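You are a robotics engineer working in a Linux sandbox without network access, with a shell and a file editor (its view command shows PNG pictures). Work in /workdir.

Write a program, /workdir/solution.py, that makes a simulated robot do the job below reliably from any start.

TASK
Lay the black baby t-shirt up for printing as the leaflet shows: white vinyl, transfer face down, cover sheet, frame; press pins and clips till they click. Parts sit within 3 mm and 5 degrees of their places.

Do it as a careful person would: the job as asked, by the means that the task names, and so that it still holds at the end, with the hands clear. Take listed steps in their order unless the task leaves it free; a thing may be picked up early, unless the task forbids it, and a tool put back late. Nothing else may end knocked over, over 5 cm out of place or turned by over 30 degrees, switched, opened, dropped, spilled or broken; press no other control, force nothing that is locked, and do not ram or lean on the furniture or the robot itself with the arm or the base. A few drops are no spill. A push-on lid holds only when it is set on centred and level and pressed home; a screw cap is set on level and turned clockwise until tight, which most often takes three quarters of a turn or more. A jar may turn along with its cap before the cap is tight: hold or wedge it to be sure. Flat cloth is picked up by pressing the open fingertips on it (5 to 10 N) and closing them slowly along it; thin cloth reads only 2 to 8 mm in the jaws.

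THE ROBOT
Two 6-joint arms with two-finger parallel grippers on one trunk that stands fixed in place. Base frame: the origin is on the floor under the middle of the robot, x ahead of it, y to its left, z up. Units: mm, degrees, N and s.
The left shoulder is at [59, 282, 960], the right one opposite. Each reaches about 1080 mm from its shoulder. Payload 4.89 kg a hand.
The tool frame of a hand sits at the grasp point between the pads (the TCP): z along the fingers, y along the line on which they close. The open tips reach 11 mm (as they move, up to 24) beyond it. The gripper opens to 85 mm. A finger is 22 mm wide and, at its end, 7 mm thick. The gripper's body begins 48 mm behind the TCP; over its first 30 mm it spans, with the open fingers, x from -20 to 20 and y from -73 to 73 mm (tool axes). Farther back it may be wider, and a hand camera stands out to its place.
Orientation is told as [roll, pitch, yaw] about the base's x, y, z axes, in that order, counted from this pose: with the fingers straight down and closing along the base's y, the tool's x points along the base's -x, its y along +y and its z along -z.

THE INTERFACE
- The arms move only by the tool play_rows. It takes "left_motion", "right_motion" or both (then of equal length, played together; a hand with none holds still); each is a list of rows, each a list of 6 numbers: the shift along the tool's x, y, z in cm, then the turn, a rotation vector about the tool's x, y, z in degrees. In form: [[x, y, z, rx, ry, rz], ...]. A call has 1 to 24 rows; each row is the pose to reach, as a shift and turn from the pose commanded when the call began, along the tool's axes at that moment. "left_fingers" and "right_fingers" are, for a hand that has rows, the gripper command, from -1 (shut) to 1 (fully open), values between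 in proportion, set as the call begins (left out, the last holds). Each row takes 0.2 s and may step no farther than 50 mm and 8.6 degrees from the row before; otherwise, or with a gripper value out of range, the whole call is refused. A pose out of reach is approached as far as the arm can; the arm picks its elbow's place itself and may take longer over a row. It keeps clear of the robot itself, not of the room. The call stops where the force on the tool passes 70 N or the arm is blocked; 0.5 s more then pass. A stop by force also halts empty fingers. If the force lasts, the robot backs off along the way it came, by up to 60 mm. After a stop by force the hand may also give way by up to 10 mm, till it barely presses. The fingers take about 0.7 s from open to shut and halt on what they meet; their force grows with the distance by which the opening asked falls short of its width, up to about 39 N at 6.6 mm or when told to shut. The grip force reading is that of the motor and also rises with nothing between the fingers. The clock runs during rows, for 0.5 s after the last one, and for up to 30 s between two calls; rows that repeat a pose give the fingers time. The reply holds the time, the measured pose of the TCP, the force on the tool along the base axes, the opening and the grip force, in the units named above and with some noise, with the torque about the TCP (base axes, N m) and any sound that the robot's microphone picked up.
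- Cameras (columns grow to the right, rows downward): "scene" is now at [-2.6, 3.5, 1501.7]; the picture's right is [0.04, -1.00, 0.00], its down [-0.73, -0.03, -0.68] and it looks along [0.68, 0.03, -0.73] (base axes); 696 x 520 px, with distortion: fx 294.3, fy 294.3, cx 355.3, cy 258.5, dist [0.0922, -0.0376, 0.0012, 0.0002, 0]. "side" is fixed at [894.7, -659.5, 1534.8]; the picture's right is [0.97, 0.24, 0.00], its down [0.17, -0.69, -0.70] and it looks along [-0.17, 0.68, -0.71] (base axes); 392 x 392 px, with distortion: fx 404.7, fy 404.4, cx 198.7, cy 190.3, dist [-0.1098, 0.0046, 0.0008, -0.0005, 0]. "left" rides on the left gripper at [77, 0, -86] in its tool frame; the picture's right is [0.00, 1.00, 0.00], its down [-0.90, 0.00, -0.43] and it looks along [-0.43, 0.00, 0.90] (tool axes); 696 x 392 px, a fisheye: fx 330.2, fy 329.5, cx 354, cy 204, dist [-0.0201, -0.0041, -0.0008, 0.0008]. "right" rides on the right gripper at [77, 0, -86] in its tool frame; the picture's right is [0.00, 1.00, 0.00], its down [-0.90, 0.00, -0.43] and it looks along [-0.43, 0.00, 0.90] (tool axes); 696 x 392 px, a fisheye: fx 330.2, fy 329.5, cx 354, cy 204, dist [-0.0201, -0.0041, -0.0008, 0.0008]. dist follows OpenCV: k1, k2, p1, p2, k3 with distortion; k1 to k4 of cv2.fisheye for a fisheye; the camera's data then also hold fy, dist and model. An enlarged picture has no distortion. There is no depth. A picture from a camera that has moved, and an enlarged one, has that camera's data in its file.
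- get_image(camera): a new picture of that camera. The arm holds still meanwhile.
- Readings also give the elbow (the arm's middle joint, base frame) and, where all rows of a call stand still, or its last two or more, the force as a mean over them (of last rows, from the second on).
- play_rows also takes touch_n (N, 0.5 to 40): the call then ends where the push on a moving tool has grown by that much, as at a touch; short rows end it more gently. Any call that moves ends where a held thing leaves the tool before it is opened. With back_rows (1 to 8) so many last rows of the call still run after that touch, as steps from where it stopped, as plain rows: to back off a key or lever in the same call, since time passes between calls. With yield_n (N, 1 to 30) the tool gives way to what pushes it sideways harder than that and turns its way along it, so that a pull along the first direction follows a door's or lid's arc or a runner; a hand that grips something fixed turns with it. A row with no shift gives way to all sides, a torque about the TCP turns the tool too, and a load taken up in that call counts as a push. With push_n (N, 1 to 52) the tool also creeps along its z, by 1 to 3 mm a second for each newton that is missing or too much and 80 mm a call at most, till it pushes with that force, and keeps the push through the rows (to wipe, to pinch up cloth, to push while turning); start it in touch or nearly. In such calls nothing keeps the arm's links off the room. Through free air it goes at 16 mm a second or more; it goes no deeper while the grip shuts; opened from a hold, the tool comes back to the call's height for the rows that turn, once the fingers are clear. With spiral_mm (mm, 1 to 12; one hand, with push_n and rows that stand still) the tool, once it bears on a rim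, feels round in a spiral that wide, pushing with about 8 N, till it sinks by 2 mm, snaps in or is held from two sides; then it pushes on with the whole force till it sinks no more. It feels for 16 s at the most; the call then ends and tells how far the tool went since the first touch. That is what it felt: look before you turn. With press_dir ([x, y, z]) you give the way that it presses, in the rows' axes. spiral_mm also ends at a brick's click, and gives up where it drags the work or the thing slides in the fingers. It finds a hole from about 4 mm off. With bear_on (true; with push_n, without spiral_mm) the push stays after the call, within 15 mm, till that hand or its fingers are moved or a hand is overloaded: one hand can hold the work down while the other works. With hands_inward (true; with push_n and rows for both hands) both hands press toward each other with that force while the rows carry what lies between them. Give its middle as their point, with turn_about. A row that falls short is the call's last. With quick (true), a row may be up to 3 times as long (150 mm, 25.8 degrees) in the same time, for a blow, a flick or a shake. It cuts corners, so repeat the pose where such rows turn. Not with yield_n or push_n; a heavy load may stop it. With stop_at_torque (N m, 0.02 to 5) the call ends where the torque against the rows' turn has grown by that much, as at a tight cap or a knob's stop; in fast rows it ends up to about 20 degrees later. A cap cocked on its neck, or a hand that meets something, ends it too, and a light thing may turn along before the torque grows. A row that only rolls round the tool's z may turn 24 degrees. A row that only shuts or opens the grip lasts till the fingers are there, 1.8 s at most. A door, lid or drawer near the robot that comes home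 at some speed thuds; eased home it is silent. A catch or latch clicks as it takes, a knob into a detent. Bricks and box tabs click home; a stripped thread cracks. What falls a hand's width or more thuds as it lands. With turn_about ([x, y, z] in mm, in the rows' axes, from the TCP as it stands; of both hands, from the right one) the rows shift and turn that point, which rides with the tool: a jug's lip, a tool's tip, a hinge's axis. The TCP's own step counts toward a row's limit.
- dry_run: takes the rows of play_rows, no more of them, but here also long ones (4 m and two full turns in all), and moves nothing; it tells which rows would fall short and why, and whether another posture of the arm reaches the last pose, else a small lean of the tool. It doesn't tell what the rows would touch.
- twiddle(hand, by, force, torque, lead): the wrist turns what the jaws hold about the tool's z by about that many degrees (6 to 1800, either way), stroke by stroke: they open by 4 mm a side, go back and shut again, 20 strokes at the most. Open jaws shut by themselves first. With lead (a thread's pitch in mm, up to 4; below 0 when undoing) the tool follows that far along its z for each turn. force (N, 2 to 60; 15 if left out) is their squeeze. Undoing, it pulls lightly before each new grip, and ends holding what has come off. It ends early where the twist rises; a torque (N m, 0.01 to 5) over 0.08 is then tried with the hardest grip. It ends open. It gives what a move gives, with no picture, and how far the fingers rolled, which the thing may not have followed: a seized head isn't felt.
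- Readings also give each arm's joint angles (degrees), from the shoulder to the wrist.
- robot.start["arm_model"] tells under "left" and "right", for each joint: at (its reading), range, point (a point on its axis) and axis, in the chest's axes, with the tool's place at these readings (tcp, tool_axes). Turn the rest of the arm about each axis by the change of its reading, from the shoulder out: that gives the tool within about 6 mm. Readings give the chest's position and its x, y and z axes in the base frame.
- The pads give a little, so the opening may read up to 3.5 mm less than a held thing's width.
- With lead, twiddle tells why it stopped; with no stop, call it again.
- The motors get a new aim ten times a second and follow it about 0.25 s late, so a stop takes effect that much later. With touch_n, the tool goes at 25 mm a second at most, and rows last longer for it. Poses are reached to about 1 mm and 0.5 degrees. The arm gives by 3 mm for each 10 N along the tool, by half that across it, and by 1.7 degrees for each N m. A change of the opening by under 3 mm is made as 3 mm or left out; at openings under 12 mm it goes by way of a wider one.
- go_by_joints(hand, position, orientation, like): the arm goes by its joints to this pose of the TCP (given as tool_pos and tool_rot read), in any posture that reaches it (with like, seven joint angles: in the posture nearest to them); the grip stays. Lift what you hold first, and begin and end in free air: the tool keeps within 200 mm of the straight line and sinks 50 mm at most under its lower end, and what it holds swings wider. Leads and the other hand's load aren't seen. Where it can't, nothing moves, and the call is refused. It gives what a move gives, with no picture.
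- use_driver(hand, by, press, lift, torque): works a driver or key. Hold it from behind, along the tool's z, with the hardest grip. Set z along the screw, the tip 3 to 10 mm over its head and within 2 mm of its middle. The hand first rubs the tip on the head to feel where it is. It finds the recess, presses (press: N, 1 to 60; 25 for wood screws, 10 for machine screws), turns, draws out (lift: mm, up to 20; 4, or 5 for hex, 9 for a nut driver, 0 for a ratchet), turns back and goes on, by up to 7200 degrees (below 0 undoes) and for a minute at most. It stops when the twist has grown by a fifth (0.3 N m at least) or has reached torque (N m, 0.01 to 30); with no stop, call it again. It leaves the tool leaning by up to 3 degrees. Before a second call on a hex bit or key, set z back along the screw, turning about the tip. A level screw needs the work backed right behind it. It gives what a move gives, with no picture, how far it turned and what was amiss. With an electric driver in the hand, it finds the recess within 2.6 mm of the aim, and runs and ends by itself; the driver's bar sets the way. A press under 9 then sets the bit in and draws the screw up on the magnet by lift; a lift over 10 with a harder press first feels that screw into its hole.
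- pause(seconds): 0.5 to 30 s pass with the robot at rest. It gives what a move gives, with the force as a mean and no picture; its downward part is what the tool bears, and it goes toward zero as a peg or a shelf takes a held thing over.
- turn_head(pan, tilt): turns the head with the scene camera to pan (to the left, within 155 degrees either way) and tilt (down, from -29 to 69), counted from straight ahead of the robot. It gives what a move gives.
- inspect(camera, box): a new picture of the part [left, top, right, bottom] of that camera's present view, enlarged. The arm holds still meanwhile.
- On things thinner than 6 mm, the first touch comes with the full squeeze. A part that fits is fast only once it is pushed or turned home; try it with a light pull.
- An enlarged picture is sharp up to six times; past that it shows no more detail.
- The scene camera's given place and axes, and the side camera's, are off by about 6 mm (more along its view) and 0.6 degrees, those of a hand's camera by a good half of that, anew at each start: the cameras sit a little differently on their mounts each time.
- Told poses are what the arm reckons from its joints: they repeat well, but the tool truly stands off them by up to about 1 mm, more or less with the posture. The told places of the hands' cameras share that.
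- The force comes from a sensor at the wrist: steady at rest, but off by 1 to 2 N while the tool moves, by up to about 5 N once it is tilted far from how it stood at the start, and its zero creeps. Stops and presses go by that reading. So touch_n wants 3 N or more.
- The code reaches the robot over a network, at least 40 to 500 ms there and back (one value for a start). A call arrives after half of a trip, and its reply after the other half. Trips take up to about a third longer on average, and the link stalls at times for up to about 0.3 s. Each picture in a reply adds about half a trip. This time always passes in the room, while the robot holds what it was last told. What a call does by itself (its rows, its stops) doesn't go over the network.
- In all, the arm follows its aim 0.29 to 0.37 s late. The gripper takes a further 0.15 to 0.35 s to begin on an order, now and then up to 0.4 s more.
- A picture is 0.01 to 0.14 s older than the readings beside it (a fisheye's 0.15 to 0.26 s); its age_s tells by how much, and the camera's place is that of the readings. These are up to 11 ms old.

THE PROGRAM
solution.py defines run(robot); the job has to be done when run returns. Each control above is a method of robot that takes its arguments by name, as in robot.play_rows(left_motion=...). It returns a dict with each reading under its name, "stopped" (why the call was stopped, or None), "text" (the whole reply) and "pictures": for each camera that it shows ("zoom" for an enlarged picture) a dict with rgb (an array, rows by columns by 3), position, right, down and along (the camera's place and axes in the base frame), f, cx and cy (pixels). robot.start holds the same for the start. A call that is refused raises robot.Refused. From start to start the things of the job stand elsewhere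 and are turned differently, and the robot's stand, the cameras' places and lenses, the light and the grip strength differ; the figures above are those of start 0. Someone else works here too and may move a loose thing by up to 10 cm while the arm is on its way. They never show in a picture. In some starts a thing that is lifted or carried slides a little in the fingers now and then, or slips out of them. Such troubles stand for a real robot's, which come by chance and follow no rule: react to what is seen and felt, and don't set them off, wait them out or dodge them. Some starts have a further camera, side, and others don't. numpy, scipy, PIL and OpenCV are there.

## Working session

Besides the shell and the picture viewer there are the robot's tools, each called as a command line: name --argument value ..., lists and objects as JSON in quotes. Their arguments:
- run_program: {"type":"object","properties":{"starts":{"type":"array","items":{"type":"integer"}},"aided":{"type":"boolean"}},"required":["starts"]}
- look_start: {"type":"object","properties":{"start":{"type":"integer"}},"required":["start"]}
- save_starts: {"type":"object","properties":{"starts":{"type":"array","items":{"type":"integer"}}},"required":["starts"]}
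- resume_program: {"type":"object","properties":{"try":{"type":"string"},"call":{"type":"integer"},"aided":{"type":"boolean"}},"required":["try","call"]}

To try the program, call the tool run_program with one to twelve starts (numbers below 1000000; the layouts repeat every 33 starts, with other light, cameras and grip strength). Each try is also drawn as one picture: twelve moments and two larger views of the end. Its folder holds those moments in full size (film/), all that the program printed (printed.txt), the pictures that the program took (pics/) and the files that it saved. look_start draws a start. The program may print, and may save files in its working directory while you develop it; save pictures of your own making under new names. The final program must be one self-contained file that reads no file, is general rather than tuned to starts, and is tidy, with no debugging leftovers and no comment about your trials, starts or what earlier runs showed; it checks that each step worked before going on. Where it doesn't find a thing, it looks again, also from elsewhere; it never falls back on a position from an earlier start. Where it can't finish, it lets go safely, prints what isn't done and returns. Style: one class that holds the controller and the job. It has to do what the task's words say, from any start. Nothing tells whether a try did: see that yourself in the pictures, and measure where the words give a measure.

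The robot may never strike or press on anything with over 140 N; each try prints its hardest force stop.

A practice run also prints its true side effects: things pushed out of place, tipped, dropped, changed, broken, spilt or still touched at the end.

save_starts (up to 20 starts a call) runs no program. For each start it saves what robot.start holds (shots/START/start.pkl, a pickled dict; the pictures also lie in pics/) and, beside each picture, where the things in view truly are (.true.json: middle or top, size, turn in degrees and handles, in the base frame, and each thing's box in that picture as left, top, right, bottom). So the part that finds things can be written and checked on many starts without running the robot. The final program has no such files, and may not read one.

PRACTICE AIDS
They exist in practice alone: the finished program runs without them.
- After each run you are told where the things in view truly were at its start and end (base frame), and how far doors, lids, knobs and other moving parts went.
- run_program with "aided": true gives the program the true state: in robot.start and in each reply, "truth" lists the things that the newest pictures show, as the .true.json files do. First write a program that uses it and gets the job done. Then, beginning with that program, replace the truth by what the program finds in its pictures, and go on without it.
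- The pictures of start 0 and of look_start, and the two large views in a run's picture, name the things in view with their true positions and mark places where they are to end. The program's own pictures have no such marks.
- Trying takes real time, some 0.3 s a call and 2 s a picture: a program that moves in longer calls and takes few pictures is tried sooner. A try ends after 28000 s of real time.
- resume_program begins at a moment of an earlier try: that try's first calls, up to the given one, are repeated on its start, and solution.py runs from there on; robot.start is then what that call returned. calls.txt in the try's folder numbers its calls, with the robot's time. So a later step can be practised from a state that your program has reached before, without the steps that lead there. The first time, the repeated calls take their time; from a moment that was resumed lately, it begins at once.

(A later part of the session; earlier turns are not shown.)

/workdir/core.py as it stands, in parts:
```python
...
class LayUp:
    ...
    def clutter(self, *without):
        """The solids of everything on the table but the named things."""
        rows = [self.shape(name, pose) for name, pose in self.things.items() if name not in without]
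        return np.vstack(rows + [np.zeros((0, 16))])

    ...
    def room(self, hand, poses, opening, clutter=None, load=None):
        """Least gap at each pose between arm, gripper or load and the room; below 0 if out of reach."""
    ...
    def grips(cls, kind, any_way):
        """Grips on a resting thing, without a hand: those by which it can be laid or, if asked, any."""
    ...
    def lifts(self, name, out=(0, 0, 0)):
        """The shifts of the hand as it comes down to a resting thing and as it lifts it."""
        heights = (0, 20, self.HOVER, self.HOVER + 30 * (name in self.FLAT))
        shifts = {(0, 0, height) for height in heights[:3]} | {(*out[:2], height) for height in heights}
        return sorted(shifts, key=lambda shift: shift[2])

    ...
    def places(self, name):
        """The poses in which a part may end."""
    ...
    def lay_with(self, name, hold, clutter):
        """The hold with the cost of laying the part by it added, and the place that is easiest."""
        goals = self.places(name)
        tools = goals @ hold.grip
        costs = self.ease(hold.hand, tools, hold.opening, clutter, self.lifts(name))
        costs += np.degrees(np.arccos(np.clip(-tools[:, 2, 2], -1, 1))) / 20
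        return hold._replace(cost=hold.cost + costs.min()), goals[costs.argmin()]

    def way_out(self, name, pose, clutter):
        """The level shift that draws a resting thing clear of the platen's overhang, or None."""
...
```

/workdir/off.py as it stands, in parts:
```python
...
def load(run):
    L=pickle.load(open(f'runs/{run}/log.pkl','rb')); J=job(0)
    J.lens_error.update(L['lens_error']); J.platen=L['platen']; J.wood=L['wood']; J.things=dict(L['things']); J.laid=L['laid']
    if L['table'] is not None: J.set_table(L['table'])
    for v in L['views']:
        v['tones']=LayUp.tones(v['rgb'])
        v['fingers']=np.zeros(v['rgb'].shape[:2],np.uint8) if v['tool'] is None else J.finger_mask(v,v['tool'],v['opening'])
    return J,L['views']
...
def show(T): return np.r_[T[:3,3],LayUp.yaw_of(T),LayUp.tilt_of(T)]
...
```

```bash
cd /workdir && cat src/40_see.py
```

```text
    # ------------------------------------------------------------------ pictures

    def picture(self, hand, points=None):
        """An enlarged picture from a hand's camera that takes in these points, or its whole view."""
        box = [0, 0, 696, 392]
        if points is not None:
            lens = self.lenses[hand]
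            rays = self.apply(np.linalg.inv(self.tool(hand) @ self.LENS @ self.lens_error[hand]), points)
            aside = np.maximum(np.hypot(rays[:, 0], rays[:, 1]), 1e-6)
            pixels = rays[:, :2] * (lens["f"] * np.arctan2(aside, rays[:, 2]) / aside)[:, None]
            pixels += [lens["cx"], lens["cy"]]
            middle = np.clip((pixels.min(0) + pixels.max(0)) / 2, [60, 20], [636, 372])
            half = max(np.abs(pixels - middle).max(), 58)
            wide = min(half, 348)
            middle[0] = np.clip(middle[0], wide, 696 - wide)
            high = min(half, middle[1], 392 - middle[1])
            box = [int(v) for v in (*(middle - [wide, high]), *(middle + [wide, high]))]
        view = self.enlarged(hand, box)
        told = view["told"]
        told[:3, 3] = self.tool(hand)[:3, 3] + told[:3, :3] @ self.LENS[:3, :3].T @ self.LENS[:3, 3]
        view["fingers"] = self.finger_mask(view, self.tool(hand), self.opening(hand))
        return view

    def enlarged(self, camera, box):
        shot = self.robot.inspect(camera=camera, box=box)["pictures"]["zoom"]
        told = self.pose(shot["position"])
        told[:3, :3] = Rotation.from_matrix(np.array([shot["right"], shot["down"], shot["along"]]).T).as_matrix()
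        return dict(hand=camera, told=told, f=shot["f"], centre=np.array([shot["cx"], shot["cy"]]),
                    tones=self.tones(shot["rgb"]), fingers=np.zeros(shot["rgb"].shape[:2], np.uint8))

    @staticmethod
    def tones(rgb):
        logs = np.log(cv2.GaussianBlur(np.asarray(rgb, np.float32), (0, 0), 0.8) + 4)
        return np.dstack([logs[..., 0] - logs[..., 1], logs[..., 2] - logs[..., 1], logs.mean(2)])

    def camera(self, view):
        return view["told"] @ self.lens_error[view["hand"]]

    def project(self, view, points, camera=None):
        """Pixels and depths of points."""
        camera = self.camera(view) if camera is None else camera
        rays = (points - camera[:3, 3]) @ camera[:3, :3]
        depth = np.maximum(rays[..., 2], 1.0)
        return rays[..., :2] / depth[..., None] * view["f"] + view["centre"], depth

    def sample(self, view, points):
        """Tones at a 2-D array of points, and which of them the picture shows."""
        pixels = self.project(view, points)[0].astype(np.float32)
        size = np.array(view["tones"].shape[1::-1])
        inside = np.all((pixels > 2) & (pixels < size - 3), axis=-1)
        pixels = np.clip(pixels, -9, 2000)
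        tones = cv2.remap(view["tones"], pixels[..., 0], pixels[..., 1], cv2.INTER_LINEAR)
        hidden = cv2.remap(view["fingers"], pixels[..., 0], pixels[..., 1], cv2.INTER_NEAREST)
        return tones, inside & (hidden == 0)

    def finger_mask(self, view, tool, opening):
        """Where the hand's own gripper covers the picture."""
        mask = np.zeros(view["tones"].shape[:2], np.uint8)
        balls = self.gripper(opening)
        balls = balls[(balls[:, 0] < 50) & (balls[:, 2] > -100)]
        camera = self.camera(view)
        ring = np.linspace(0, 2 * np.pi, 12, endpoint=False)
        for centre, radius in zip(self.apply(tool, balls[:, :3]), balls[:, 3] + 1.8):
            ray = (centre - camera[:3, 3]) / np.linalg.norm(centre - camera[:3, 3])
            first = np.cross(ray, camera[:3, 0])
            first /= np.linalg.norm(first)
            rim = centre + radius * (np.outer(np.cos(ring), first) + np.outer(np.sin(ring), np.cross(ray, first)))
            cv2.fillConvexPoly(mask, np.clip(self.project(view, rim)[0], -9000, 9000).astype(np.int32), 1)
        return mask

    @staticmethod
    def screened(eye, points, solids):
        """Which points lie behind one of the solids, seen from the eye."""
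        solids = np.reshape(solids, (-1, 16))
        turns, half = solids[:, :9].reshape(-1, 3, 3), solids[:, None, 12:15]
        start = (eye - solids[:, None, 9:12]) @ turns
        way = (points - eye) @ turns + 1e-9
        near, far = (-half - start) / way, (half - start) / way
        enter, leave = np.minimum(near, far).max(2), np.maximum(near, far).min(2)
        return np.any((enter < leave - 0.002) & (enter < 0.99) & (leave > 0), axis=0)

    @staticmethod
    def shadowed(eye, grid, solids):
        """The same for a level grid of points."""
        mask = np.zeros(grid.shape[:2], np.uint8)
        origin, step = grid[0, 0], grid[0, 1, 0] - grid[0, 0, 0]
        for row in solids:
            corners = (list(itertools.product((-1, 1), repeat=3)) * row[12:15]) @ row[:9].reshape(3, 3).T + row[9:12]
            if corners[:, 2].max() > origin[2] - 2 and corners[:, 2].min() < eye[2]:
                drop = eye[2] - np.clip(corners[:, 2:], origin[2], eye[2] - 10)
                cast = eye[:2] + (corners[:, :2] - eye[:2]) * (eye[2] - origin[2]) / drop
                cv2.fillConvexPoly(mask, cv2.convexHull(np.round((cast - origin[:2]) / step).astype(np.int32)), 1)
        return mask > 0

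    def plan_view(self, views, middle, half, step, screens=()):
        """The pictures redrawn from above on a level plane: points, tones and what is seen."""
        xs, ys = (np.arange(-int(h / step), int(h / step) + 1) * step for h in np.broadcast_to(half, 2))
        grid = np.dstack([*np.meshgrid(xs, ys), np.zeros((len(ys), len(xs)))]) + middle
        tones = np.zeros(grid.shape, np.float32)
        best = np.zeros(grid.shape[:2])
        for view in views:
            colours, seen = self.sample(view, grid)
            eye = self.camera(view)[:3, 3]
            seen &= ~self.shadowed(eye, grid, screens)
            worth = seen * view["f"] / np.linalg.norm(grid - eye, axis=2) ** 3
            better = worth > best
            tones[better] = (colours - self.wood_tone(view))[better]
            best = np.maximum(best, worth)
        return grid, tones, best > 0

    def wood_tone(self, view):
        """The table's tone in a picture, which stands for its light and colour cast."""
        if "wood" not in view:
            tones = view["tones"][::6, ::6].reshape(-1, 3)
            known = self.wood.get(view["hand"])
            view["wood"] = (self.commonest(tones, self.WOOD, (0.2, 0.12, 0.08, 0.05)) if known is None
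                            else self.commonest(tones, known, (0.1, 0.05, 0.05)))
        return view["wood"]

    @staticmethod
    def commonest(tones, tone, widths):
        """The commonest tone whose hue lies near a given one."""
        for width in widths:
            near = np.linalg.norm(tones[:, :2] - tone[:2], axis=1) < width
            if near.mean() > 0.03:
                tone = np.r_[np.median(tones[near, :2], axis=0), np.percentile(tones[near, 2], 60)]
        return np.array(tone)

    def coloured(self, tones, *names):
        """Where the nearest of the known colours is one of those named."""
        known = np.array(list(self.COLOURS.values()), np.float32)
        distance = np.sum(((tones[..., None, :] - known) * np.float32([1, 1, 0.35])) ** 2, axis=-1)
        return np.isin(distance.argmin(-1), [list(self.COLOURS).index(name) for name in names])

    def match(self, grid, evidence, patches, yaws):
        """The level pose at which patches (weight, box), drawn in turn, agree best with the evidence."""
        step = grid[0, 1, 0] - grid[0, 0, 0]
        corners = [np.array([(x0, y0), (x1, y0), (x1, y1), (x0, y1)], float) for _, (x0, x1, y0, y1) in patches]
        pad = int(np.linalg.norm(np.vstack(corners), axis=1).max() / step) + 2
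        padded = np.pad(evidence.astype(np.float32), pad)
        best = (-np.inf, None)
        for yaw in yaws:
            stencil = np.zeros((2 * pad + 1, 2 * pad + 1), np.float32)
            turn = self.level(0, 0, 0, yaw)[:2, :2]
            for (weight, _), points in zip(patches, corners):
                cv2.fillConvexPoly(stencil, np.round((points @ turn.T / step + pad) * 16).astype(np.int32),
                                   weight, shift=4)
            _, score, _, (column, row) = cv2.minMaxLoc(cv2.matchTemplate(padded, stencil, cv2.TM_CCORR))
            score /= np.abs(stencil).sum()
            if score > best[0]:
                best = (score, self.level(*grid[row, column], yaw))
        return best

    @staticmethod
    @functools.cache
    def rim(plates, holes, step):
        """Points (x, y, outward x, outward y) on the outline of joined plates and their holes."""
        points = []
        for x0, x1, y0, y1 in plates:
            xs = np.linspace(x0 + 1.2, x1 - 1.2, int((x1 - x0) / step) + 1)
            ys = np.linspace(y0 + 1.2, y1 - 1.2, int((y1 - y0) / step) + 1)
            points += [(x, y, 0, out) for x in xs for y, out in ((y0, -1), (y1, 1))]
            points += [(x, y, out, 0) for y in ys for x, out in ((x0, -1), (x1, 1))]
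        points = [(x, y, nx, ny) for x, y, nx, ny in points
                  if not any(x0 < x + nx < x1 and y0 < y + ny < y1 for x0, x1, y0, y1 in plates)]
        ring = np.linspace(0, 2 * np.pi, 20, endpoint=False)
        points += [(x + r * np.cos(a), y + r * np.sin(a), -np.cos(a), -np.sin(a)) for x, y, r in holes for a in ring]
        return np.array(points, float)

    @classmethod
    def plate_edges(cls, eye, plates, holes, bottom, top, step=2.5):
        """Rows (point, outward, along) on the outline that plates show to an eye."""
        x, y, nx, ny = cls.rim(tuple(plates), tuple(holes), step).T
        facing = (eye[0] - x) * nx + (eye[1] - y) * ny > 0
        return np.c_[x, y, np.where(facing, bottom, top), nx, ny, 0 * x, -ny, nx, 0 * x]

    @classmethod
    def tab_edges(cls, eye, tab):
        """The same for the upright of a tab."""
        x, y, turn, width, gauge, top = tab
        frame = cls.level(x, y, 0, turn)
        own_eye = cls.apply(np.linalg.inv(frame), eye)
        back = -np.sign(own_eye[1]) * gauge / 2
        rows = [(at, back, top, 0, 0, 1, 1, 0, 0) for at in np.arange(1 - width / 2, width / 2, 2)]
        rows += [(s * width / 2, back if s * own_eye[0] > width / 2 else -back, z, s, 0, 0, 0, 0, 1)
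                 for s in (-1, 1) for z in np.arange(7, top, 2)]
        rows = np.array(rows).reshape(-1, 3, 3) @ frame[:3, :3].T
        return rows.reshape(-1, 9) + np.r_[frame[:3, 3], np.zeros(6)]

    @staticmethod
    def turned_edges(eye, profile):
        """The same for a round part with a profile of (height, radius)."""
        up = np.array([0, 0, 1.0])
        sight = eye - up * profile[-1][0] / 2
        sight /= np.linalg.norm(sight)
        side = np.cross(up, sight) / np.hypot(*sight[:2])
        rows = []
        for (z0, r0), (z1, r1) in zip(profile, profile[1:]):
            count = int((z1 - z0) * np.hypot(*sight[:2]))
            for share, s in itertools.product((np.arange(count) + 0.5) / max(count, 1), (-1, 1)):
                along = s * (r1 - r0) * side + (z1 - z0) * up
                rows.append(np.r_[s * (r0 + share * (r1 - r0)) * side + (z0 + share * (z1 - z0)) * up,
                                  s * side, along / np.linalg.norm(along)])
        for (z, radius), end in ((profile[0], -1), (profile[-1], 1)):
            for angle in np.linspace(0.3, np.pi - 0.3, int(2.5 * radius)):
                radial = np.cos(angle) * side - np.sign(end * sight[2]) * np.sin(angle) * np.cross(side, up)
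                along = np.cross(up, radial)
                outward = np.cross(sight, along)
                outward *= np.sign(outward @ (radial + end * up)) / np.linalg.norm(outward)
                rows.append(np.r_[radius * radial + z * up, outward, along])
        return np.array(rows)

    def outline(self, name, eye):
        """The edges by which a thing's pose is measured, seen from an eye in the thing's frame."""
        kind = self.kind(name)
        if kind in self.ROUND:
            return self.turned_edges(eye, self.ROUND[kind])
        if kind == "platen":
            return np.vstack([self.plate_edges(eye, [self.PLATEN], [], -12.0, 0.0, 4.0),
                              self.plate_edges(eye, [], [(x, y, 4.0) for x, y in self.PIN_HOLES], 0.0, 0.0)])
        if kind == "block":
            return np.vstack([self.plate_edges(eye, [self.BLOCK[:4]], [], *self.BLOCK[4:]),
                              self.plate_edges(eye, [], self.BLOCK_HOLES, self.BLOCK[5], self.BLOCK[5])])
        part = self.FLAT[kind]
        return np.vstack([self.plate_edges(eye, part["plates"], part["holes"], 0.0, part["thick"])]
                         + [self.tab_edges(eye, tab) for tab in part["tabs"]])

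    def trace(self, view, name, pose, window, screens):
        """Seeks each edge point along its normal: own points, pixels found, their normals and strengths."""
        eye = self.camera(view)[:3, 3]
        edges = self.outline(name, self.apply(np.linalg.inv(pose), eye))
        own = edges[:, :3]
        points = self.apply(pose, own)
        outward, along = edges[:, 3:6] @ pose[:3, :3].T, edges[:, 6:] @ pose[:3, :3].T
        pixel = np.median(np.linalg.norm(points - eye, axis=1)) / view["f"]
        step = max(0.6 * pixel, window / 30)
        offsets = np.arange(-int(window / step) - 3, int(window / step) + 4) * step
        strip = points[:, None] + offsets[None, :, None] * outward[:, None]
        samples = [self.sample(view, strip + side * along[:, None]) for side in (-0.5, 0, 0.5)]
        tones = np.mean([tones for tones, _ in samples], axis=0)
        tones *= [1, 1, 0 if self.kind(name) in self.ROUND else 0.5]
        seen = samples[1][1].all(1) & ~self.screened(eye, points, screens)
        if self.kind(name) in self.FLAT:
            seen &= ~self.screened(eye, points, self.shape(name, pose)[len(self.FLAT[name]["plates"]):])
        slope = np.linalg.norm(tones[:, 3:] + tones[:, 2:-1] - tones[:, 1:-2] - tones[:, :-3], axis=2) / 2
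        places = offsets[1:-2] + step / 2
        peak = (slope[:, 1:-1] >= slope[:, :-2]) & (slope[:, 1:-1] >= slope[:, 2:])
        worth = peak * np.sqrt(slope[:, 1:-1]) * np.exp(-0.7 * (places[1:-1] / window) ** 2)
        index, each = worth.argmax(1) + 1, np.arange(len(own))
        before, strength, after = slope[each, index - 1], slope[each, index], slope[each, index + 1]
        fine = np.clip(0.5 * (after - before) / np.maximum(2 * strength - before - after, 1e-6), -0.5, 0.5)
        found = points + (places[index] + fine * step)[:, None] * outward
        pixels = self.project(view, found)[0]
        tangent = self.project(view, found + along)[0] - pixels
        normals = tangent[:, ::-1] * [1, -1] / np.maximum(np.linalg.norm(tangent, axis=1), 1e-9)[:, None]
        strength = np.clip((strength - 0.02) / 0.04, 0, 1) * peak.any(1)
        return own[seen], pixels[seen], normals[seen], strength[seen]

    def fit(self, views, name, pose, doubt, windows=(5, 3, 1.5, 1), screens=(), calibrate=False):
        """Fits a thing's edges to pictures, from a pose with this doubt about each of its six freedoms.

        Returns the pose and the share of the edges in view that lie where it puts them. With
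        calibrate, the error of the camera's mount is fitted too.
        """
        hand = views[0]["hand"]
        doubt = np.r_[doubt, [4, 4, 5, 0.4, 0.4, 0.4] if calibrate else []]
        first, change = pose, np.zeros(len(doubt))
        if calibrate:
            change[6:] = self.twist(self.lens_error[hand])
        share = 0.0
        for window in windows:
            traces = [self.trace(view, name, pose, window, screens) for view in views]
            strength = np.concatenate([trace[3] for trace in traces])
            if strength.sum() < 12:
                return pose, 0.0

            def misfit(values):
                placed, errors = first @ self.pose(values[:3], values[3:6]), []
                for view, (own, pixels, normals, _) in zip(views, traces):
                    camera = view["told"] @ self.pose(values[6:9], values[9:]) if calibrate else None
                    at, depth = self.project(view, self.apply(placed, own), camera)
                    errors.append(np.sum((at - pixels) * normals, axis=1) * depth / view["f"])
                return np.concatenate(errors)

            errors = misfit(change)
            slopes = np.stack([(misfit(change + 0.01 * unit) - errors) / 0.01 for unit in np.eye(len(doubt))], 1)
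            move = np.zeros(len(doubt))
            for scale in np.geomspace(window / 2, max(window / 8, 0.2), 8):
                weight = strength / (1 + ((errors + slopes @ move) / scale) ** 2) ** 2
                normal = slopes.T @ (slopes * weight[:, None]) + np.diag(doubt ** -2.0)
                move = np.linalg.solve(normal, -slopes.T @ (weight * errors) - change / doubt ** 2)
            change += move
            pose = first @ self.pose(change[:3], change[3:6])
            if calibrate:
                self.lens_error[hand] = self.pose(change[6:9], change[9:])
            pixel = max(np.linalg.norm(self.camera(v)[:3, 3] - pose[:3, 3]) / v["f"] for v in views)
            share = float(np.mean((np.abs(misfit(change)) < max(0.5, 0.8 * pixel)) & (strength > 0.3)))
        return pose, share
```

```bash
cd /workdir && cat src/50_find.py src/55_spot.py; cat off.py t6.py t5.py lay.py mm.py
```

```text
    # ------------------------------------------------------------------ finding the workplace

    def viewpoints(self, hand, points, distances, asides=((-14, 0), (2, 0)), leans=(-25, -10, 5, 20), rolls=(0,)):
        """Free tool poses whose camera faces the points, and the share of the points that each sees."""
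        target = points.mean(0)
        heading = np.degrees(np.arctan2(target[1] - 420 * self.SIDE[hand], target[0] - 60))
        poses = []
        for yaw, lean, roll, distance, (down, right) in itertools.product(
                range(-90, 91, 30), leans, rolls, distances, asides):
            pose = self.tool_pose((0, 0, 0), heading + yaw, lean, roll)
            camera = pose @ self.LENS
            ray = camera[:3, :3] @ np.r_[np.tan(np.radians([right, down])), 1]
            poses.append(self.shifted(pose, target - distance * ray / np.linalg.norm(ray) - camera[:3, 3]))
        poses = np.array(poses)
        poses = poses[poses[:, 2, 3] > self.table[2, 3] + 115]
        poses = poses[self.room(hand, poses, 85.0) > 12]
        balls = self.gripper(85.0)
        balls = balls[(balls[:, 0] < 50) & (balls[:, 3] > 3)]
        centres = self.apply(np.linalg.inv(self.LENS), balls[:, :3])
        screens = np.vstack([self.furniture, self.shape("platen", self.things["platen"])[:1]])
        shares = []
        for camera in poses @ self.LENS:
            rays = self.apply(np.linalg.inv(camera), points)
            rays /= np.linalg.norm(rays, axis=1, keepdims=True)
            covered = np.sum(centres ** 2, 1) - (rays @ centres.T) ** 2 < (balls[:, 3] + 3) ** 2
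            inside = (rays[:, 2] > 0.66) & (rays[:, 1] > -0.62)
            shares.append(np.mean(inside & ~covered.any(1) & ~self.screened(camera[:3, 3], points, screens)))
        return poses, np.array(shares)

    def look(self, points, hands=HANDS, distance=260.0, unlike=()):
        """A picture of the points from as straight above as a hand gets, and not from near earlier ones."""
        options = []
        for hand in hands:
            poses, shares = self.viewpoints(hand, points, (distance, distance * 1.25))
            for pose, share in zip(poses, shares):
                eye = (pose @ self.LENS)[:3, 3]
                sight = eye - points.mean(0)
                slant = np.degrees(np.arctan2(np.hypot(*sight[:2]), sight[2]))
                way = self.twist(np.linalg.inv(self.tool(hand)) @ pose)
                cost = 150 * (1 - share) + slant + 0.1 * np.linalg.norm(sight)
                cost += 0.02 * np.linalg.norm(way[:3]) + 0.04 * np.linalg.norm(way[3:])
                cost += sum(max(0.0, 130 - np.linalg.norm(eye - view["told"][:3, 3])) for view in unlike)
                options.append((cost, hand, pose))
        for _, hand, pose in sorted(options, key=lambda option: option[0])[:12]:
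            if self.route(hand, self.tool(hand), pose, 85.0) is not None:
                self.travel(hand, pose, 85.0)
                return self.picture(hand, points)
        raise RuntimeError("found no place to look from")

    def patch(self, pose, box, count=5):
        """A grid of points over a box (x0, x1, y0, y1) in a pose's frame."""
        xs, ys = np.meshgrid(np.linspace(*box[:2], count), np.linspace(*box[2:], count))
        return self.apply(pose, np.c_[xs.ravel(), ys.ravel(), np.zeros(count ** 2)])

    @staticmethod
    def grown(box, by):
        return (box[0] - by, box[1] + by, box[2] - by, box[3] + by)

    def spot_platen(self, view):
        """The rough pose of the platen in a wide picture, or None."""
        view["wood"] = np.zeros(3)
        grid, tones, seen = self.plan_view([view], (800, 0, self.TABLE_HEIGHT + self.PLATEN_HEIGHT), (330, 420), 3.0)
        tones -= self.commonest(tones[seen], self.WOOD, (0.25, 0.15, 0.1, 0.06))
        evidence = seen * (1.0 * self.coloured(tones, "platen", "shirt") - self.coloured(tones, "table", "shade"))
        score, platen = self.match(grid, evidence, [(-1, self.grown(self.PLATEN, 28)), (1, self.PLATEN)],
                                   range(-135, -44, 3))
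        if score < 0.6:
            return None
        return self.fit([view], "platen", platen, [8, 8, 0.1, 0.1, 0.1, 4], (10, 7, 5))[0]

    def set_platen(self, platen):
        """Notes the platen's pose and, from it, that of the table to which it is fixed."""
        self.things["platen"] = platen
        table = platen @ self.level(*self.TABLE_FROM_PLATEN)
        table[2, 3] = platen[2, 3] - self.PLATEN_HEIGHT
        self.set_table(table)

    def find_workplace(self):
        """Looks over the room with the head, the hands held aside, then measures the platen with each hand."""
        for hand in self.HANDS:
            self.line(hand, self.raised(self.tool(hand), max(0.0, 1050 - self.tool(hand)[2, 3])), 85.0)
            self.park(hand)
        for pan, tilt in ((0, 45), (-12, 52), (12, 38), (0, 58)):
            self.note(self.robot.turn_head(pan=pan, tilt=tilt))
            platen = self.spot_platen(self.enlarged("scene", [168, 80, 528, 440]))
            if platen is not None:
                self.set_platen(platen)
                if all(self.calibrate(hand) for hand in ("right", "left")):
                    return
                for hand in self.HANDS:
                    self.park(hand)
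        raise RuntimeError("the platen was not found")

    def calibration_poses(self, hand, count=7):
        """Views of the platen that between them tell the most about the camera's mount."""
        corners = self.patch(self.things["platen"], self.grown(self.PLATEN, 6), 3)
        poses, shares = self.viewpoints(hand, corners, (215, 300), ((-14, 0), (-8, 18), (-8, -18)),
                                        (-28, -8, 12, 28), (-18, 0, 18))
        poses = poses[shares >= min(0.99, np.sort(shares)[-3 * count])]
        slopes = []
        for camera in poses @ self.LENS:
            rays = self.apply(np.linalg.inv(camera), corners)
            rows = []
            for ray, corner in zip(rays, corners - corners.mean(0)):
                for aside in np.linalg.svd(ray[None])[2][1:]:
                    outer = camera[:3, :3] @ aside
                    rows.append(np.r_[outer, np.cross(corner, outer)[2] / 57.3, aside, np.cross(ray, aside) / 57.3])
            slopes.append(np.array(rows).T @ np.array(rows))
        known = np.diag(np.array([20, 20, 20, 5, 4, 4, 5, 0.4, 0.4, 0.4]) ** -2.0)
        chosen = []
        for _ in range(count):
            gains = np.linalg.slogdet(known + np.array(slopes))[1]
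            gains[chosen] = -np.inf
            chosen.append(int(gains.argmax()))
            known = known + slopes[chosen[-1]]
        return sorted(poses[chosen], key=lambda pose: self.yaw_of(pose @ self.DOWN))

    def calibrate(self, hand):
        """Measures the platen as this arm reckons it, together with the error of its camera's mount."""
        rough = self.things["platen"]
        views = []
        for pose in self.calibration_poses(hand):
            if self.route(hand, self.tool(hand), pose, 85.0) is not None:
                self.travel(hand, pose, 85.0)
                views.append(self.picture(hand, self.patch(rough, self.grown(self.PLATEN, 25))))
        self.wood[hand] = np.median([self.wood_tone(view) for view in views], axis=0)
        rough = self.level(*rough[:3, 3], self.yaw_of(rough))
        grid, tones, seen = self.plan_view(views, rough[:3, 3], 190, 2.0)
        evidence = seen * (2.0 * self.coloured(tones, "platen", "shirt") - 1)
        rough = self.match(grid, evidence, [(-1, self.grown(self.PLATEN, 15)), (1, self.PLATEN)],
                           self.yaw_of(rough) + np.arange(-4, 5, 2))[1]
        platen, share = self.fit(views, "platen", rough, [15, 15, 4, 0.05, 0.05, 4], (10, 7, 4, 3, 2, 1.2, 1.2),
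                                 calibrate=True)
        self.share = share
        if share < 0.6 or len(views) < 4:
            return False
        self.platen[hand] = self.level(*platen[:3, 3], self.yaw_of(platen))
        self.set_platen(self.platen[hand])
        return True

    def survey(self, unlike=()):
        """Pictures of the whole table top."""
        regions = [("left", (-300, -20, 20, 349)), ("left", (-20, 260, 60, 349)), ("left", (-300, -120, -150, 150)),
                   ("right", (-60, 166, -150, 150)), ("right", (-60, 166, -349, -60)), ("right", (-300, -20, -349, -20))]
        return [self.look(self.patch(self.table, box), (hand,), 310.0, unlike) for hand, box in regions]

    # ------------------------------------------------------------------ finding the parts

    def screens(self, *without, margin=0.0):
        """The solids that may hide a thing: the furniture and all other things."""
        rows = self.clutter(*without)
        rows[:, 12:15] += margin
        return np.vstack([self.furniture, rows])

    def table_plan(self, views, near, span, step, screens, height=0.0):
        """A plan view of the table's top round a point, or of all of it."""
        middle = self.table[:3, 3] if near is None else np.r_[near[:2], self.table[2, 3]]
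        grid, tones, seen = self.plan_view(views, middle + (0, 0, height), self.TABLE_HALF if near is None else span,
                                           step, screens)
        inside = np.abs(self.apply(np.linalg.inv(self.table), grid)[..., :2]) < np.subtract(self.TABLE_HALF, 2)
        return grid, tones, seen & inside.all(2)

    def spot_flat(self, name, views, near=None):
        """The pose of a flat part that lies on the table, or None."""
        screens = self.screens(name)
        grid, tones, seen = self.table_plan(views, near, 230, 2.0, screens, 7.0 if name == "shirt" else 1.0)
        part = self.FLAT[name]
        plates = part["plates"] if name == "frame" else part["plates"][:1]
        patches = [(-1, self.grown(plate, 8)) for plate in plates] + [(1, plate) for plate in plates]
        if name in ("vinyl", "transfer"):
            patches.append((0, (-35, 35, -35, 35)))
        if name == "shirt":
            patches = [(weight, self.grown(self.CLOTH, by)) for weight, by in ((-1, 16), (0, 8), (1, 0))]
        evidence = seen * (2.0 * self.coloured(tones, "red" if name == "pad" else name) - 1)
        middle = self.level(0, np.mean([box[2:] for _, box in patches]), 0)
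        centred = [(weight, np.subtract(box, [0, 0, middle[1, 3], middle[1, 3]])) for weight, box in patches]
        score, rough = self.match(grid, evidence, centred, range(0, 180, 3))
        rough[2, 3] = self.table[2, 3]
        self.scores = [score]
        if score < 0.3:
            return None
        around = self.patch(rough, (-105, 105, -105, 105))[None]
        view = max(views, key=lambda view: self.sample(view, around)[1].mean() ** 2 * view["f"]
                   / np.linalg.norm(view["told"][:3, 3] - rough[:3, 3]) ** 2)
        fits = []
        for turn in (0, 90, 180, 270) if name == "shirt" else (0, 180):
            pose = rough @ self.level(0, 0, 0, turn) @ np.linalg.inv(middle)
            self.dbg.append(('rough', name, pose))
            pose, share = self.fit([view], name, pose, [3, 3, 0.5, 0.02, 0.02, 2], (4.5, 3, 2, 1.5), screens)
            fits.append((share + self.tab_seen(name, view, pose), share, pose))
        self.scores += [x for fit in fits for x in fit[:2]]
        _, share, pose = max(fits, key=lambda fit: fit[0])
        return pose if share > (0.2 if name == "shirt" else 0.4) else None

    def tab_seen(self, name, view, pose):
        """How well a picture bears out the tab's place: by its hue, or by the edges of the shirt's board."""
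        if name == "shirt":
            own, pixels, normals, strength = self.trace(view, name, pose, 2.0, ())
            error = np.abs(np.sum((self.project(view, self.apply(pose, own))[0] - pixels) * normals, axis=1))
            jutting = (np.abs(own[:, 0]) > 64) | (own[:, 1] > 96)
            return np.sum(strength[jutting] * (error[jutting] < 2)) / max(jutting.sum(), 1)
        x, y, turn, width, _, top = self.FLAT[name]["tabs"][0]
        across, up = np.meshgrid(np.linspace(-0.4, 0.4, 5) * width, np.linspace(0.1, 0.8, 4) * top)
        tones, seen = self.sample(view, self.apply(pose @ self.level(x, y, 0, turn), np.dstack([across, 0 * up, up])))
        hue = np.array(self.COLOURS["red" if name == "pad" else name][:2])
        return np.mean(np.where(seen, (tones - self.wood_tone(view))[..., :2] @ hue > 0.4 * hue @ hue, 0.5))

    def spot_block(self, views):
        """The pose of the wooden pin block, by its two dark holes, or None."""
        screens = self.screens("block", margin=3.0)
        best = (0.3, None)
        for view in views:
            grid, tones, seen = self.table_plan([view], None, None, 1.5, screens, self.BLOCK[5])
            dark = cv2.morphologyEx(tones[..., 2], cv2.MORPH_BLACKHAT, np.ones((9, 9), np.uint8))
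            count, _, stats, centres = cv2.connectedComponentsWithStats(np.uint8(seen & (dark > 0.5)))
            holes = [grid[0, 0] + 1.5 * np.r_[centres[i], 0] for i in range(1, count)
                     if stats[i, 4] > 6 and stats[i, 2:4].max() < 10]
            for one, other in itertools.combinations(holes, 2):
                if abs(np.linalg.norm(one - other) - 2 * self.BLOCK_HOLES[1][0]) < 4:
                    rough = self.level(*(one + other)[:2] / 2, self.table[2, 3],
                                       np.degrees(np.arctan2(*(one - other)[1::-1])))
                    pose, share = self.fit([view], "block", rough, [2, 2, 0.5, 0.02, 0.02, 3], (3, 1.5), screens)
                    best = max(best, (share, pose), key=lambda option: option[0])
        self.scores = [best[0]]
        return best[1]

    def sighted(self, view, point, height):
        """The point at a height that lies before a point of the table in a picture."""
        eye = self.camera(view)[:3, 3]
        return point + (eye - point) * height / (eye[2] - point[2])

    def lying_pin(self, middle, heading):
        """The pose of a pin that rests on its collar and its tip."""
        return self.level(*middle[:2], self.table[2, 3], heading) @ self.resting("pin")

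    @staticmethod
    def likeness(kind, tones):
        """How much tones are like a clip's red or a pin's bare metal."""
        return tones[..., 0] / 0.7 if kind == "clip" else (tones[..., 1] - tones[..., 0] / 2) / 0.22

    def collar_seen(self, view, pose):
        """How much more metal shows beside the pin at its collar than at the like place near its tip."""
        eye = self.apply(np.linalg.inv(pose), self.camera(view)[:3, 3])
        side = np.array([-eye[1], eye[0], 0]) / np.hypot(*eye[:2])
        collar = np.array([s * r * side + (0, 0, z) for s in (-1, 1) for r in (4.7, 5.5) for z in (12, 13.5, 15)])
        points = np.stack([collar, collar * [1, 1, -1] + (0, 0, self.PIN_LENGTH)])
        metal = self.likeness("pin", self.sample(view, self.apply(pose, points))[0]).mean(1)
        return metal[0] - metal[1]

    def spot_small(self, kind, view, without, near=None, span=60):
        """Pins or clips on the table in one picture, as (merit, pose)."""
        screens = self.screens(*without, margin=1.5)
        grid, tones, seen = self.table_plan([view], near, span, 1.0, screens)
        like = np.float32(self.likeness(kind, tones))
        if kind == "pin":
            like = cv2.morphologyEx(like * seen, cv2.MORPH_TOPHAT, np.ones((21, 21), np.uint8))
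        evidence = seen * np.clip(4 * like - 2, -1, 1)
        heat = cv2.GaussianBlur(np.float32(evidence > 0), (0, 0), 4)
        found = []
        for _ in range(8):
            _, peak, _, (column, row) = cv2.minMaxLoc(heat)
            if peak < 0.35:
                break
            part = np.s_[max(row - 42, 0):row + 43, max(column - 42, 0):column + 43]
            cv2.circle(heat, (column, row), 14, 0, -1)
            if kind == "clip":
                rough = self.level(*self.sighted(view, grid[row, column], self.CLIP_HEIGHT / 2)[:2], self.table[2, 3])
                pose, merit = self.fit([view], kind, rough, [5, 5, 0.05, 0.02, 0.02, 0.02], (5, 3, 1.5, 1), screens)
                found += [(merit * peak, pose)] * bool(merit > 0.4)
                continue
            merit, rough = self.match(grid[part], evidence[part], self.PIN_PATCHES, range(0, 180, 4))
            core = np.abs(self.apply(np.linalg.inv(rough), grid)[..., :2] / (22, 2.5)).max(2) < 1
            heat[cv2.dilate(np.uint8(core), np.ones((11, 11))) > 0] = 0
            if merit > 0.55 and evidence[core].mean() > 0.3:
                middle = self.sighted(view, rough[:3, 3], 6.5)
                fits = [self.fit([view], kind, self.lying_pin(middle, self.yaw_of(rough) + turn),
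                                 [0.1, 2, 3, 4, 0.1, 0.02], (2.5, 1.5, 1), screens)[0] for turn in (0, 180)]
                self.scores = [self.collar_seen(view, fit) for fit in fits]
                found.append((merit, max(fits, key=lambda fit: self.collar_seen(view, fit))))
                self.dbg.append(('   pin', [merit, evidence[core].mean(), *middle[:2], *self.scores]))
        return found

    def middle(self, name, pose):
        """The middle of a thing."""
        kind = self.kind(name)
        if kind in self.ROUND:
            return self.apply(pose, (0, 0, self.ROUND[kind][-1][0] / 2))
        return self.apply(pose, (0, np.mean(self.FLAT[kind]["plates"][0][2:]) if kind in ("pad", "shirt") else 0, 0))

    def take_stock(self, views):
        """Finds every part that isn't laid yet; returns the names of those not found."""
        loose = [name for name in self.PARTS if name not in self.laid]
        for name in loose + ["block"]:
            self.things.pop(name, None)
        for name in [name for name in loose if name in self.FLAT]:
            pose = self.spot_flat(name, views)
            self.dbg.append((name, self.scores))
            if pose is not None:
                self.things[name] = pose
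        for kind in ("clip", "pin"):
            found = sorted((item for view in views for item in self.spot_small(kind, view, ())), key=lambda item: -item[0])
            self.dbg.append((kind, [(round(m, 2), *self.middle(kind, p)[:2].round()) for m, p in found]))
            names, taken = [name for name in loose if self.kind(name) == kind], []
            for _, pose in found:
                middle = self.middle(kind, pose)
                if names and all(np.linalg.norm(middle - other) > 12 for other in taken):
                    taken.append(middle)
                    self.things[names.pop(0)] = pose
        block = self.spot_block(views)
        if block is not None:
            self.things["block"] = block
        return [name for name in loose if name not in self.things]

from core import *
import pickle
from mm import mont
class Fake:
    def __init__(s,start): s.start=start
def job(s=0): return LayUp(Fake(pickle.load(open(f'shots/{s}/start.pkl','rb'))))
def oldview(l,opening=85):
    P=l['pic']; told=np.eye(4); told[:3,:3]=Rotation.from_matrix(np.array([P['right'],P['down'],P['along']]).T).as_matrix(); told[:3,3]=P['position']
    T=np.eye(4); T[:3,3],T[:3,:3]=l['pose']
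    return dict(hand=l['h'],told=told,f=P['f'],centre=np.array([P['cx'],P['cy']]),tones=LayUp.tones(P['rgb']),tool=T,opening=opening,rgb=P['rgb'])
def draw(J,v,name,pose,window=1.5,screens=(),crop=True,size=600,gain=True):
    own,px,n,st=J.trace(v,name,pose,window,screens); at,d=J.project(v,J.apply(pose,own))
    e=np.sum((at-px)*n,1)*d/v['f']
    im=v['rgb']; lo=np.zeros(2); k=1.
    if crop and len(at):
        c=(at.min(0)+at.max(0))/2; h=np.ptp(at,axis=0).max()/2*1.15+4; lo=c-h; k=size/(2*h)
        im=cv2.warpAffine(im,np.array([[k,0,-k*lo[0]],[0,k,-k*lo[1]]]),(size,size),flags=cv2.INTER_CUBIC)
    if gain: im=np.clip(255*(im/max(np.percentile(im,97),1)*.9)**.8,0,255).astype(np.uint8)
    im=np.ascontiguousarray(im)
    for a,ee,s in zip((at-lo)*k,e,st): cv2.circle(im,tuple((a*16).astype(int)),14,(0,255,0) if abs(ee)<.5 and s>.3 else (255,0,255),-1,cv2.LINE_AA,4)
    return im
np.set_printoptions(suppress=True,precision=2,linewidth=150)
def load(run):
    L=pickle.load(open(f'runs/{run}/log.pkl','rb')); J=job(0)
    J.lens_error.update(L['lens_error']); J.platen=L['platen']; J.wood=L['wood']; J.things=dict(L['things']); J.laid=L['laid']
    if L['table'] is not None: J.set_table(L['table'])
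    for v in L['views']:
        v['tones']=LayUp.tones(v['rgb'])
        v['fingers']=np.zeros(v['rgb'].shape[:2],np.uint8) if v['tool'] is None else J.finger_mask(v,v['tool'],v['opening'])
    return J,L['views']
def sceneview(s):
    P=pickle.load(open(f'shots/{s}/start.pkl','rb'))['pictures']['scene']
    K=np.array([[P['f'],0,P['cx']],[0,P['f'],P['cy']],[0,0,1]]); rgb=cv2.undistort(P['rgb'],K,np.array(P['dist']))
    told=np.eye(4); told[:3,:3]=Rotation.from_matrix(np.array([P['right'],P['down'],P['along']]).T).as_matrix(); told[:3,3]=P['position']
    return dict(hand='scene',told=told,f=P['f'],centre=np.array([P['cx'],P['cy']]),tones=LayUp.tones(rgb),fingers=np.zeros(rgb.shape[:2],np.uint8),rgb=rgb)
def show(T): return np.r_[T[:3,3],LayUp.yaw_of(T),LayUp.tilt_of(T)]
def rgbplan(J,views,middle,half,step,screens=()):
    vs=[dict(v,tones=v['rgb'].astype(np.float32),wood=np.zeros(3)) for v in views]
    g,t,s=J.plan_view(vs,middle,half,step,screens); return g,np.clip(t,0,255).astype(np.uint8)
def truth(s):
    import json,glob
    out=[]
    for f in glob.glob(f'shots/{s}/**/*.true.json',recursive=True):
        d=json.load(open(f)); d=d if isinstance(d,list) else d.get('things',d)
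        for t in d:
            if not any(t['name']==o['name'] and t.get('centre')==o.get('centre') for o in out): out.append(t)
    return out
from lay import *
def simulate(J,ims=None,label=''):
    out=[]; ok=True
    for name in J.PARTS:
        for step in range(10):
            t=time.time(); n,m=J.next_move(name); t=time.time()-t
            if m is None: out.append(f'{name.upper()}:NONE'); ok=False
            if m is None or (m.how!='lay'):
                if ims is not None: ims.append(plan_img(J,extra=[(n,m.goal)] if m else [],label=f'{label} {n} '+(f'{m.how} {m.hold.hand} w{m.hold.width:.0f} c{m.hold.cost:.0f}' if m else 'NONE')))
            if m is None: J.things[name]=J.places(name)[0]; break
            T=J.things[n]@m.hold.grip; sl=np.degrees(np.arcsin(T[2,0]))
            if m.how!='lay' or m.hold.cost>18 or np.any(m.out) or t>5: out.append(f"{n}:{m.how}:{m.hold.hand[0]}{sl:.0f}/w{m.hold.width:.0f}/c{m.hold.cost:.0f}"+(f"/out{np.linalg.norm(m.out):.0f}" if np.any(m.out) else '')+(f'({t:.0f}s)' if t>5 else ''))
            J.things[n]=m.goal
            if m.how=='lay': break
        else: out.append(name+':LOOP'); ok=False; J.things[name]=J.places(name)[0]
        J.laid.append(name)
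    return ok,out
if __name__=='__main__':
    ims=[]
    for s in map(int,sys.argv[1:]):
        t=time.time(); ok,out=simulate(world(s),ims,str(s)); print(s,'OK' if ok else 'FAIL',' '.join(out),f'{time.time()-t:.0f}s',flush=True)
    if ims: mont(ims[:25],5,out=f'v/p{sys.argv[1]}.png')
from t4 import *
def world(s):
    J=job(s); tr=truth(s); b=[t for t in tr if t['name']=='pin block']
    c=np.array(b[0]['centre'])-[600,265,727] if b else None
    J.set_platen(J.level(732+c[0],50+c[1],742,-90)); n={'pin':0,'clip':0}
    rng=np.random.default_rng(s)
    for t in tr:
        if t['name'] not in NM: continue
        k,o=NM[t['name']]
        if k in n:
            n[k]+=1; J.things[f'{k} {n[k]}']=J.level(*t['centre'][:2],720) if k=='clip' else J.lying_pin(t['centre'],t['yaw'])
        else: J.things[k]=J.level(*t['centre'][:2],720,t['yaw'])@J.level(0,-o,0)
    return J
if __name__=='__main__':
  for s in range(20):
    J=world(s); out=[]; t=time.time()
    for name in J.PARTS:
        if name not in J.things: out.append(name+'?'); continue
        G=J.places(name); r=J.plan(name,J.things[name],G)
        if r is None: out.append(name.upper()+':NONE'); J.things[name]=G[0]
        else:
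            h,T,g=r; sl=np.degrees(np.arcsin(T[2,0])); out.append(f"{name[:3]}:{h[0]}{sl:.0f}"); J.things[name]=g
        J.laid.append(name)
    print(s,' '.join(out),f'{time.time()-t:.0f}s',flush=True)
from t5 import *
COL={'pad':(200,60,40),'shirt':(30,30,30),'vinyl':(130,170,220),'transfer':(240,240,240),'cover':(140,90,50),'frame':(20,60,200),'pin':(120,120,120),'clip':(255,0,0),'block':(200,150,60),'platen':(90,90,100)}
def plan_img(J,k=0.5,extra=(),label=''):
    W,H=int(760*k),int(640*k); im=np.full((H,W,3),(225,200,160),np.uint8); c=J.table[:3,3]
    def px(p): return np.int32(np.c_[W/2-(p[:,1]-c[1])*k, H/2-(p[:,0]-c[0])*k]*16)
    def solid(r,col,fill=True):
        cs=(np.array(list(itertools.product((-1,1),repeat=3)))*r[12:15])@r[:9].reshape(3,3).T+r[9:12]
        h=cv2.convexHull(px(cs))
        if fill: cv2.fillConvexPoly(im,h,col,cv2.LINE_AA,4)
        else: cv2.polylines(im,[h],True,col,1,cv2.LINE_AA,4)
    for r in J.furniture: solid(r,(170,170,170))
    for n,p in J.things.items():
        for i,r in enumerate(J.shape(n,p)):
            kind=J.kind(n); tab=kind in J.FLAT and r[14]>8
            solid(r,(0,200,0) if tab else COL[kind])
    for n,p in extra:
        for r in J.shape(n,p): solid(r,(255,0,255),False)
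    cv2.putText(im,label,(4,16),0,.55,(0,0,0),1,cv2.LINE_AA)
    return im
if __name__=='__main__':
    ims=[]
    for s in range(20):
        J=world(s); ims.append(plan_img(J,label=f'{s}: {J.table[0,3]-108:.0f},{J.table[1,3]:.0f}'))
    mont(ims,5)
import sys,numpy as np,cv2
from PIL import Image
def mont(ims,cols,out='v/m.png',scale=1):
    ims=[np.array(Image.open(i).convert('RGB')) if isinstance(i,str) else i for i in ims]
    ims=[np.dstack([i]*3) if i.ndim==2 else i for i in ims]
    if scale!=1: ims=[cv2.resize(i,None,fx=scale,fy=scale,interpolation=cv2.INTER_AREA if scale<1 else cv2.INTER_CUBIC) for i in ims]
    H=max(i.shape[0] for i in ims);W=max(i.shape[1] for i in ims)
    rows=(len(ims)+cols-1)//cols
    M=np.zeros((rows*H,cols*W,3),np.uint8)
    for k,i in enumerate(ims): M[k//cols*H:k//cols*H+i.shape[0],k%cols*W:k%cols*W+i.shape[1]]=i
    Image.fromarray(M).save(out)
if __name__=='__main__':
    mont(sys.argv[3:],int(sys.argv[1]),scale=float(sys.argv[2]))
```

```bash
cd /workdir && tail -50 runs/020_start18/printed.txt; cat > t7.py <<'E'
from off import *
J,V=load('020_start18')
for n,p in J.things.items(): print(n,show(p))
name='vinyl'; pose=J.things[name]; cl=J.clutter(name)
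out=J.way_out(name,pose,cl); print(out)
holds=J.holds(J.grips('vinyl',False),pose,cl,J.lifts(name,out)); print(len(holds))
for h in holds:
    print(h.hand,round(h.cost,1),J.lay_with(name,h,cl)[0].cost, J.room(h.hand,[J.places(name)[0]@h.grip],18.,cl), J.room(h.hand,[J.places(name)[0]@h.grip],18.))
E
python3 t7.py
```

```text
[0 t=448] == shirt.0
[2 t=453] shirt shift left lean 0.0 w 3.0 out [0. 0. 0.] goal [821.01 141.68 720.   119.96   0.  ]
[5 t=464] remeasure shirt 0.74 [ 0.22 -0.    0.07  0.    0.   -0.1 ]
[8 t=472] down False [0.41 0.29 0.4 ] [0.5 0.2 0. ]
[9 t=474] width 2.7 36.8 [0.3 0.6 0.4]
[11 t=478] lifted 2.7 [ 0.4  0.3 -1.1] [-0.04, -0.03, 0.01]
[12 t=478] hold 0.85 [-0.17  0.01 -0.99 -0.15  0.27 -0.08]
[17 t=497]    >> stopped in row 20 (left hand): TOUCH
[17 t=497] set down [ 0.32 -0.43 -1.21]
[19 t=500] == shirt.1
[21 t=504] shirt lay right lean 0.0 w 3.0 out [0. 0. 0.] goal [782.85 -99.3  747.   -90.04   0.  ]
[26 t=520] remeasure shirt 0.58 [-1.35  1.29  0.21  0.    0.    0.29]
[28 t=526] down False [-0.   -0.04 -0.31] [0.5 0.  0.8]
[29 t=528] width 2.7 36.8 [0.5 0.1 0.8]
[31 t=532] lifted 2.7 [ 0.4 -1.  -0.9] [0.1, 0.13, -0.01]
[32 t=532] hold 0.89 [ 0.35 -0.02 -0.44  1.56 -0.4   0.26]
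[33 t=532] truth [('shirt', [798.0, 127.0, 814.0], 120.0, 0, [799.0, 830.0])]
[36 t=541] hold 0.91 [ 0.13 -0.    0.05  0.33 -0.28  0.08]
[36 t=541] platen 0.97 [-0.85 -0.01  0.05 -0.    0.   -0.01]
[38 t=543] hold 0.91 [-0.02  0.01 -0.   -0.07 -0.01  0.03]
[38 t=543] platen 0.97 [-0.73  0.33  0.03  0.    0.   -0.03]
[42 t=554]    >> stopped in row 11 (right hand): TOUCH
[42 t=554] laid True [ 0.04 -0.4   9.21  0.02 -0.39 -0.04] [-0.1 -0.8  0.3]
[45 t=557] rests 0.61 [ 0.13 -0.17  7.95  0.69 -0.38  0.15]
[46 t=557] truth [('shirt', [810.0, -101.0, 764.0], -90.0, 0, [749.0, 779.0])]
[46 t=557] == vinyl.0
[48 t=562] no plan vinyl
cpu 6.174518742 wall 117.92799091339111
platen [782.85 -99.3  742.   -90.04   0.  ]
vinyl [ 845.21 -322.77  720.67  -88.04    0.  ]
transfer [ 988.39 -322.66  720.67  -91.53    0.  ]
cover [ 697.32 -322.86  720.01  -95.28    0.  ]
frame [958.03 -97.14 719.83 103.57   0.  ]
clip 1 [824.34  32.79 720.    -0.     0.  ]
clip 2 [687.03  43.1  720.    -0.     0.  ]
clip 3 [ 847.78 -212.37  720.     -0.      0.  ]
clip 4 [626.02 -61.3  720.     0.     0.  ]
block [649.04 115.54 720.   -89.97   0.  ]
pad [ 781.36 -100.98  744.96  -89.92    0.43]
pin 1 [ 781.18 -173.93  731.6    89.92    0.  ]
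pin 2 [782.9  -26.3  731.    44.96   0.  ]
shirt [ 781.44 -100.33  750.58  -89.95    0.79]
[0. 0. 0.]
22
right 2.0 inf [0.4] [74.11]
right 2.0 inf [0.4] [74.11]
right 3.8 inf [0.54] [74.24]
right 3.8 inf [0.54] [74.24]
right 4.0 inf [0.65] [74.24]
right 4.0 inf [0.65] [74.24]
right 5.7 inf [0.66] [73.52]
right 5.7 inf [0.66] [73.52]
right 6.0 inf [0.76] [73.52]
right 6.0 inf [0.76] [73.52]
right 7.7 inf [0.75] [71.95]
right 7.7 inf [0.75] [71.95]
right 7.9 inf [0.84] [71.95]
right 9.5 inf [0.84] [71.95]
right 9.7 inf [0.83] [69.57]
right 9.7 inf [0.83] [69.57]
right 10.1 inf [0.9] [69.57]
right 11.7 inf [0.88] [66.43]
right 11.7 inf [0.88] [61.86]
right 13.7 inf [0.91] [53.39]
left 15.3 inf [0.9] [2.28]
right 16.0 inf [0.91] [43.38]
```

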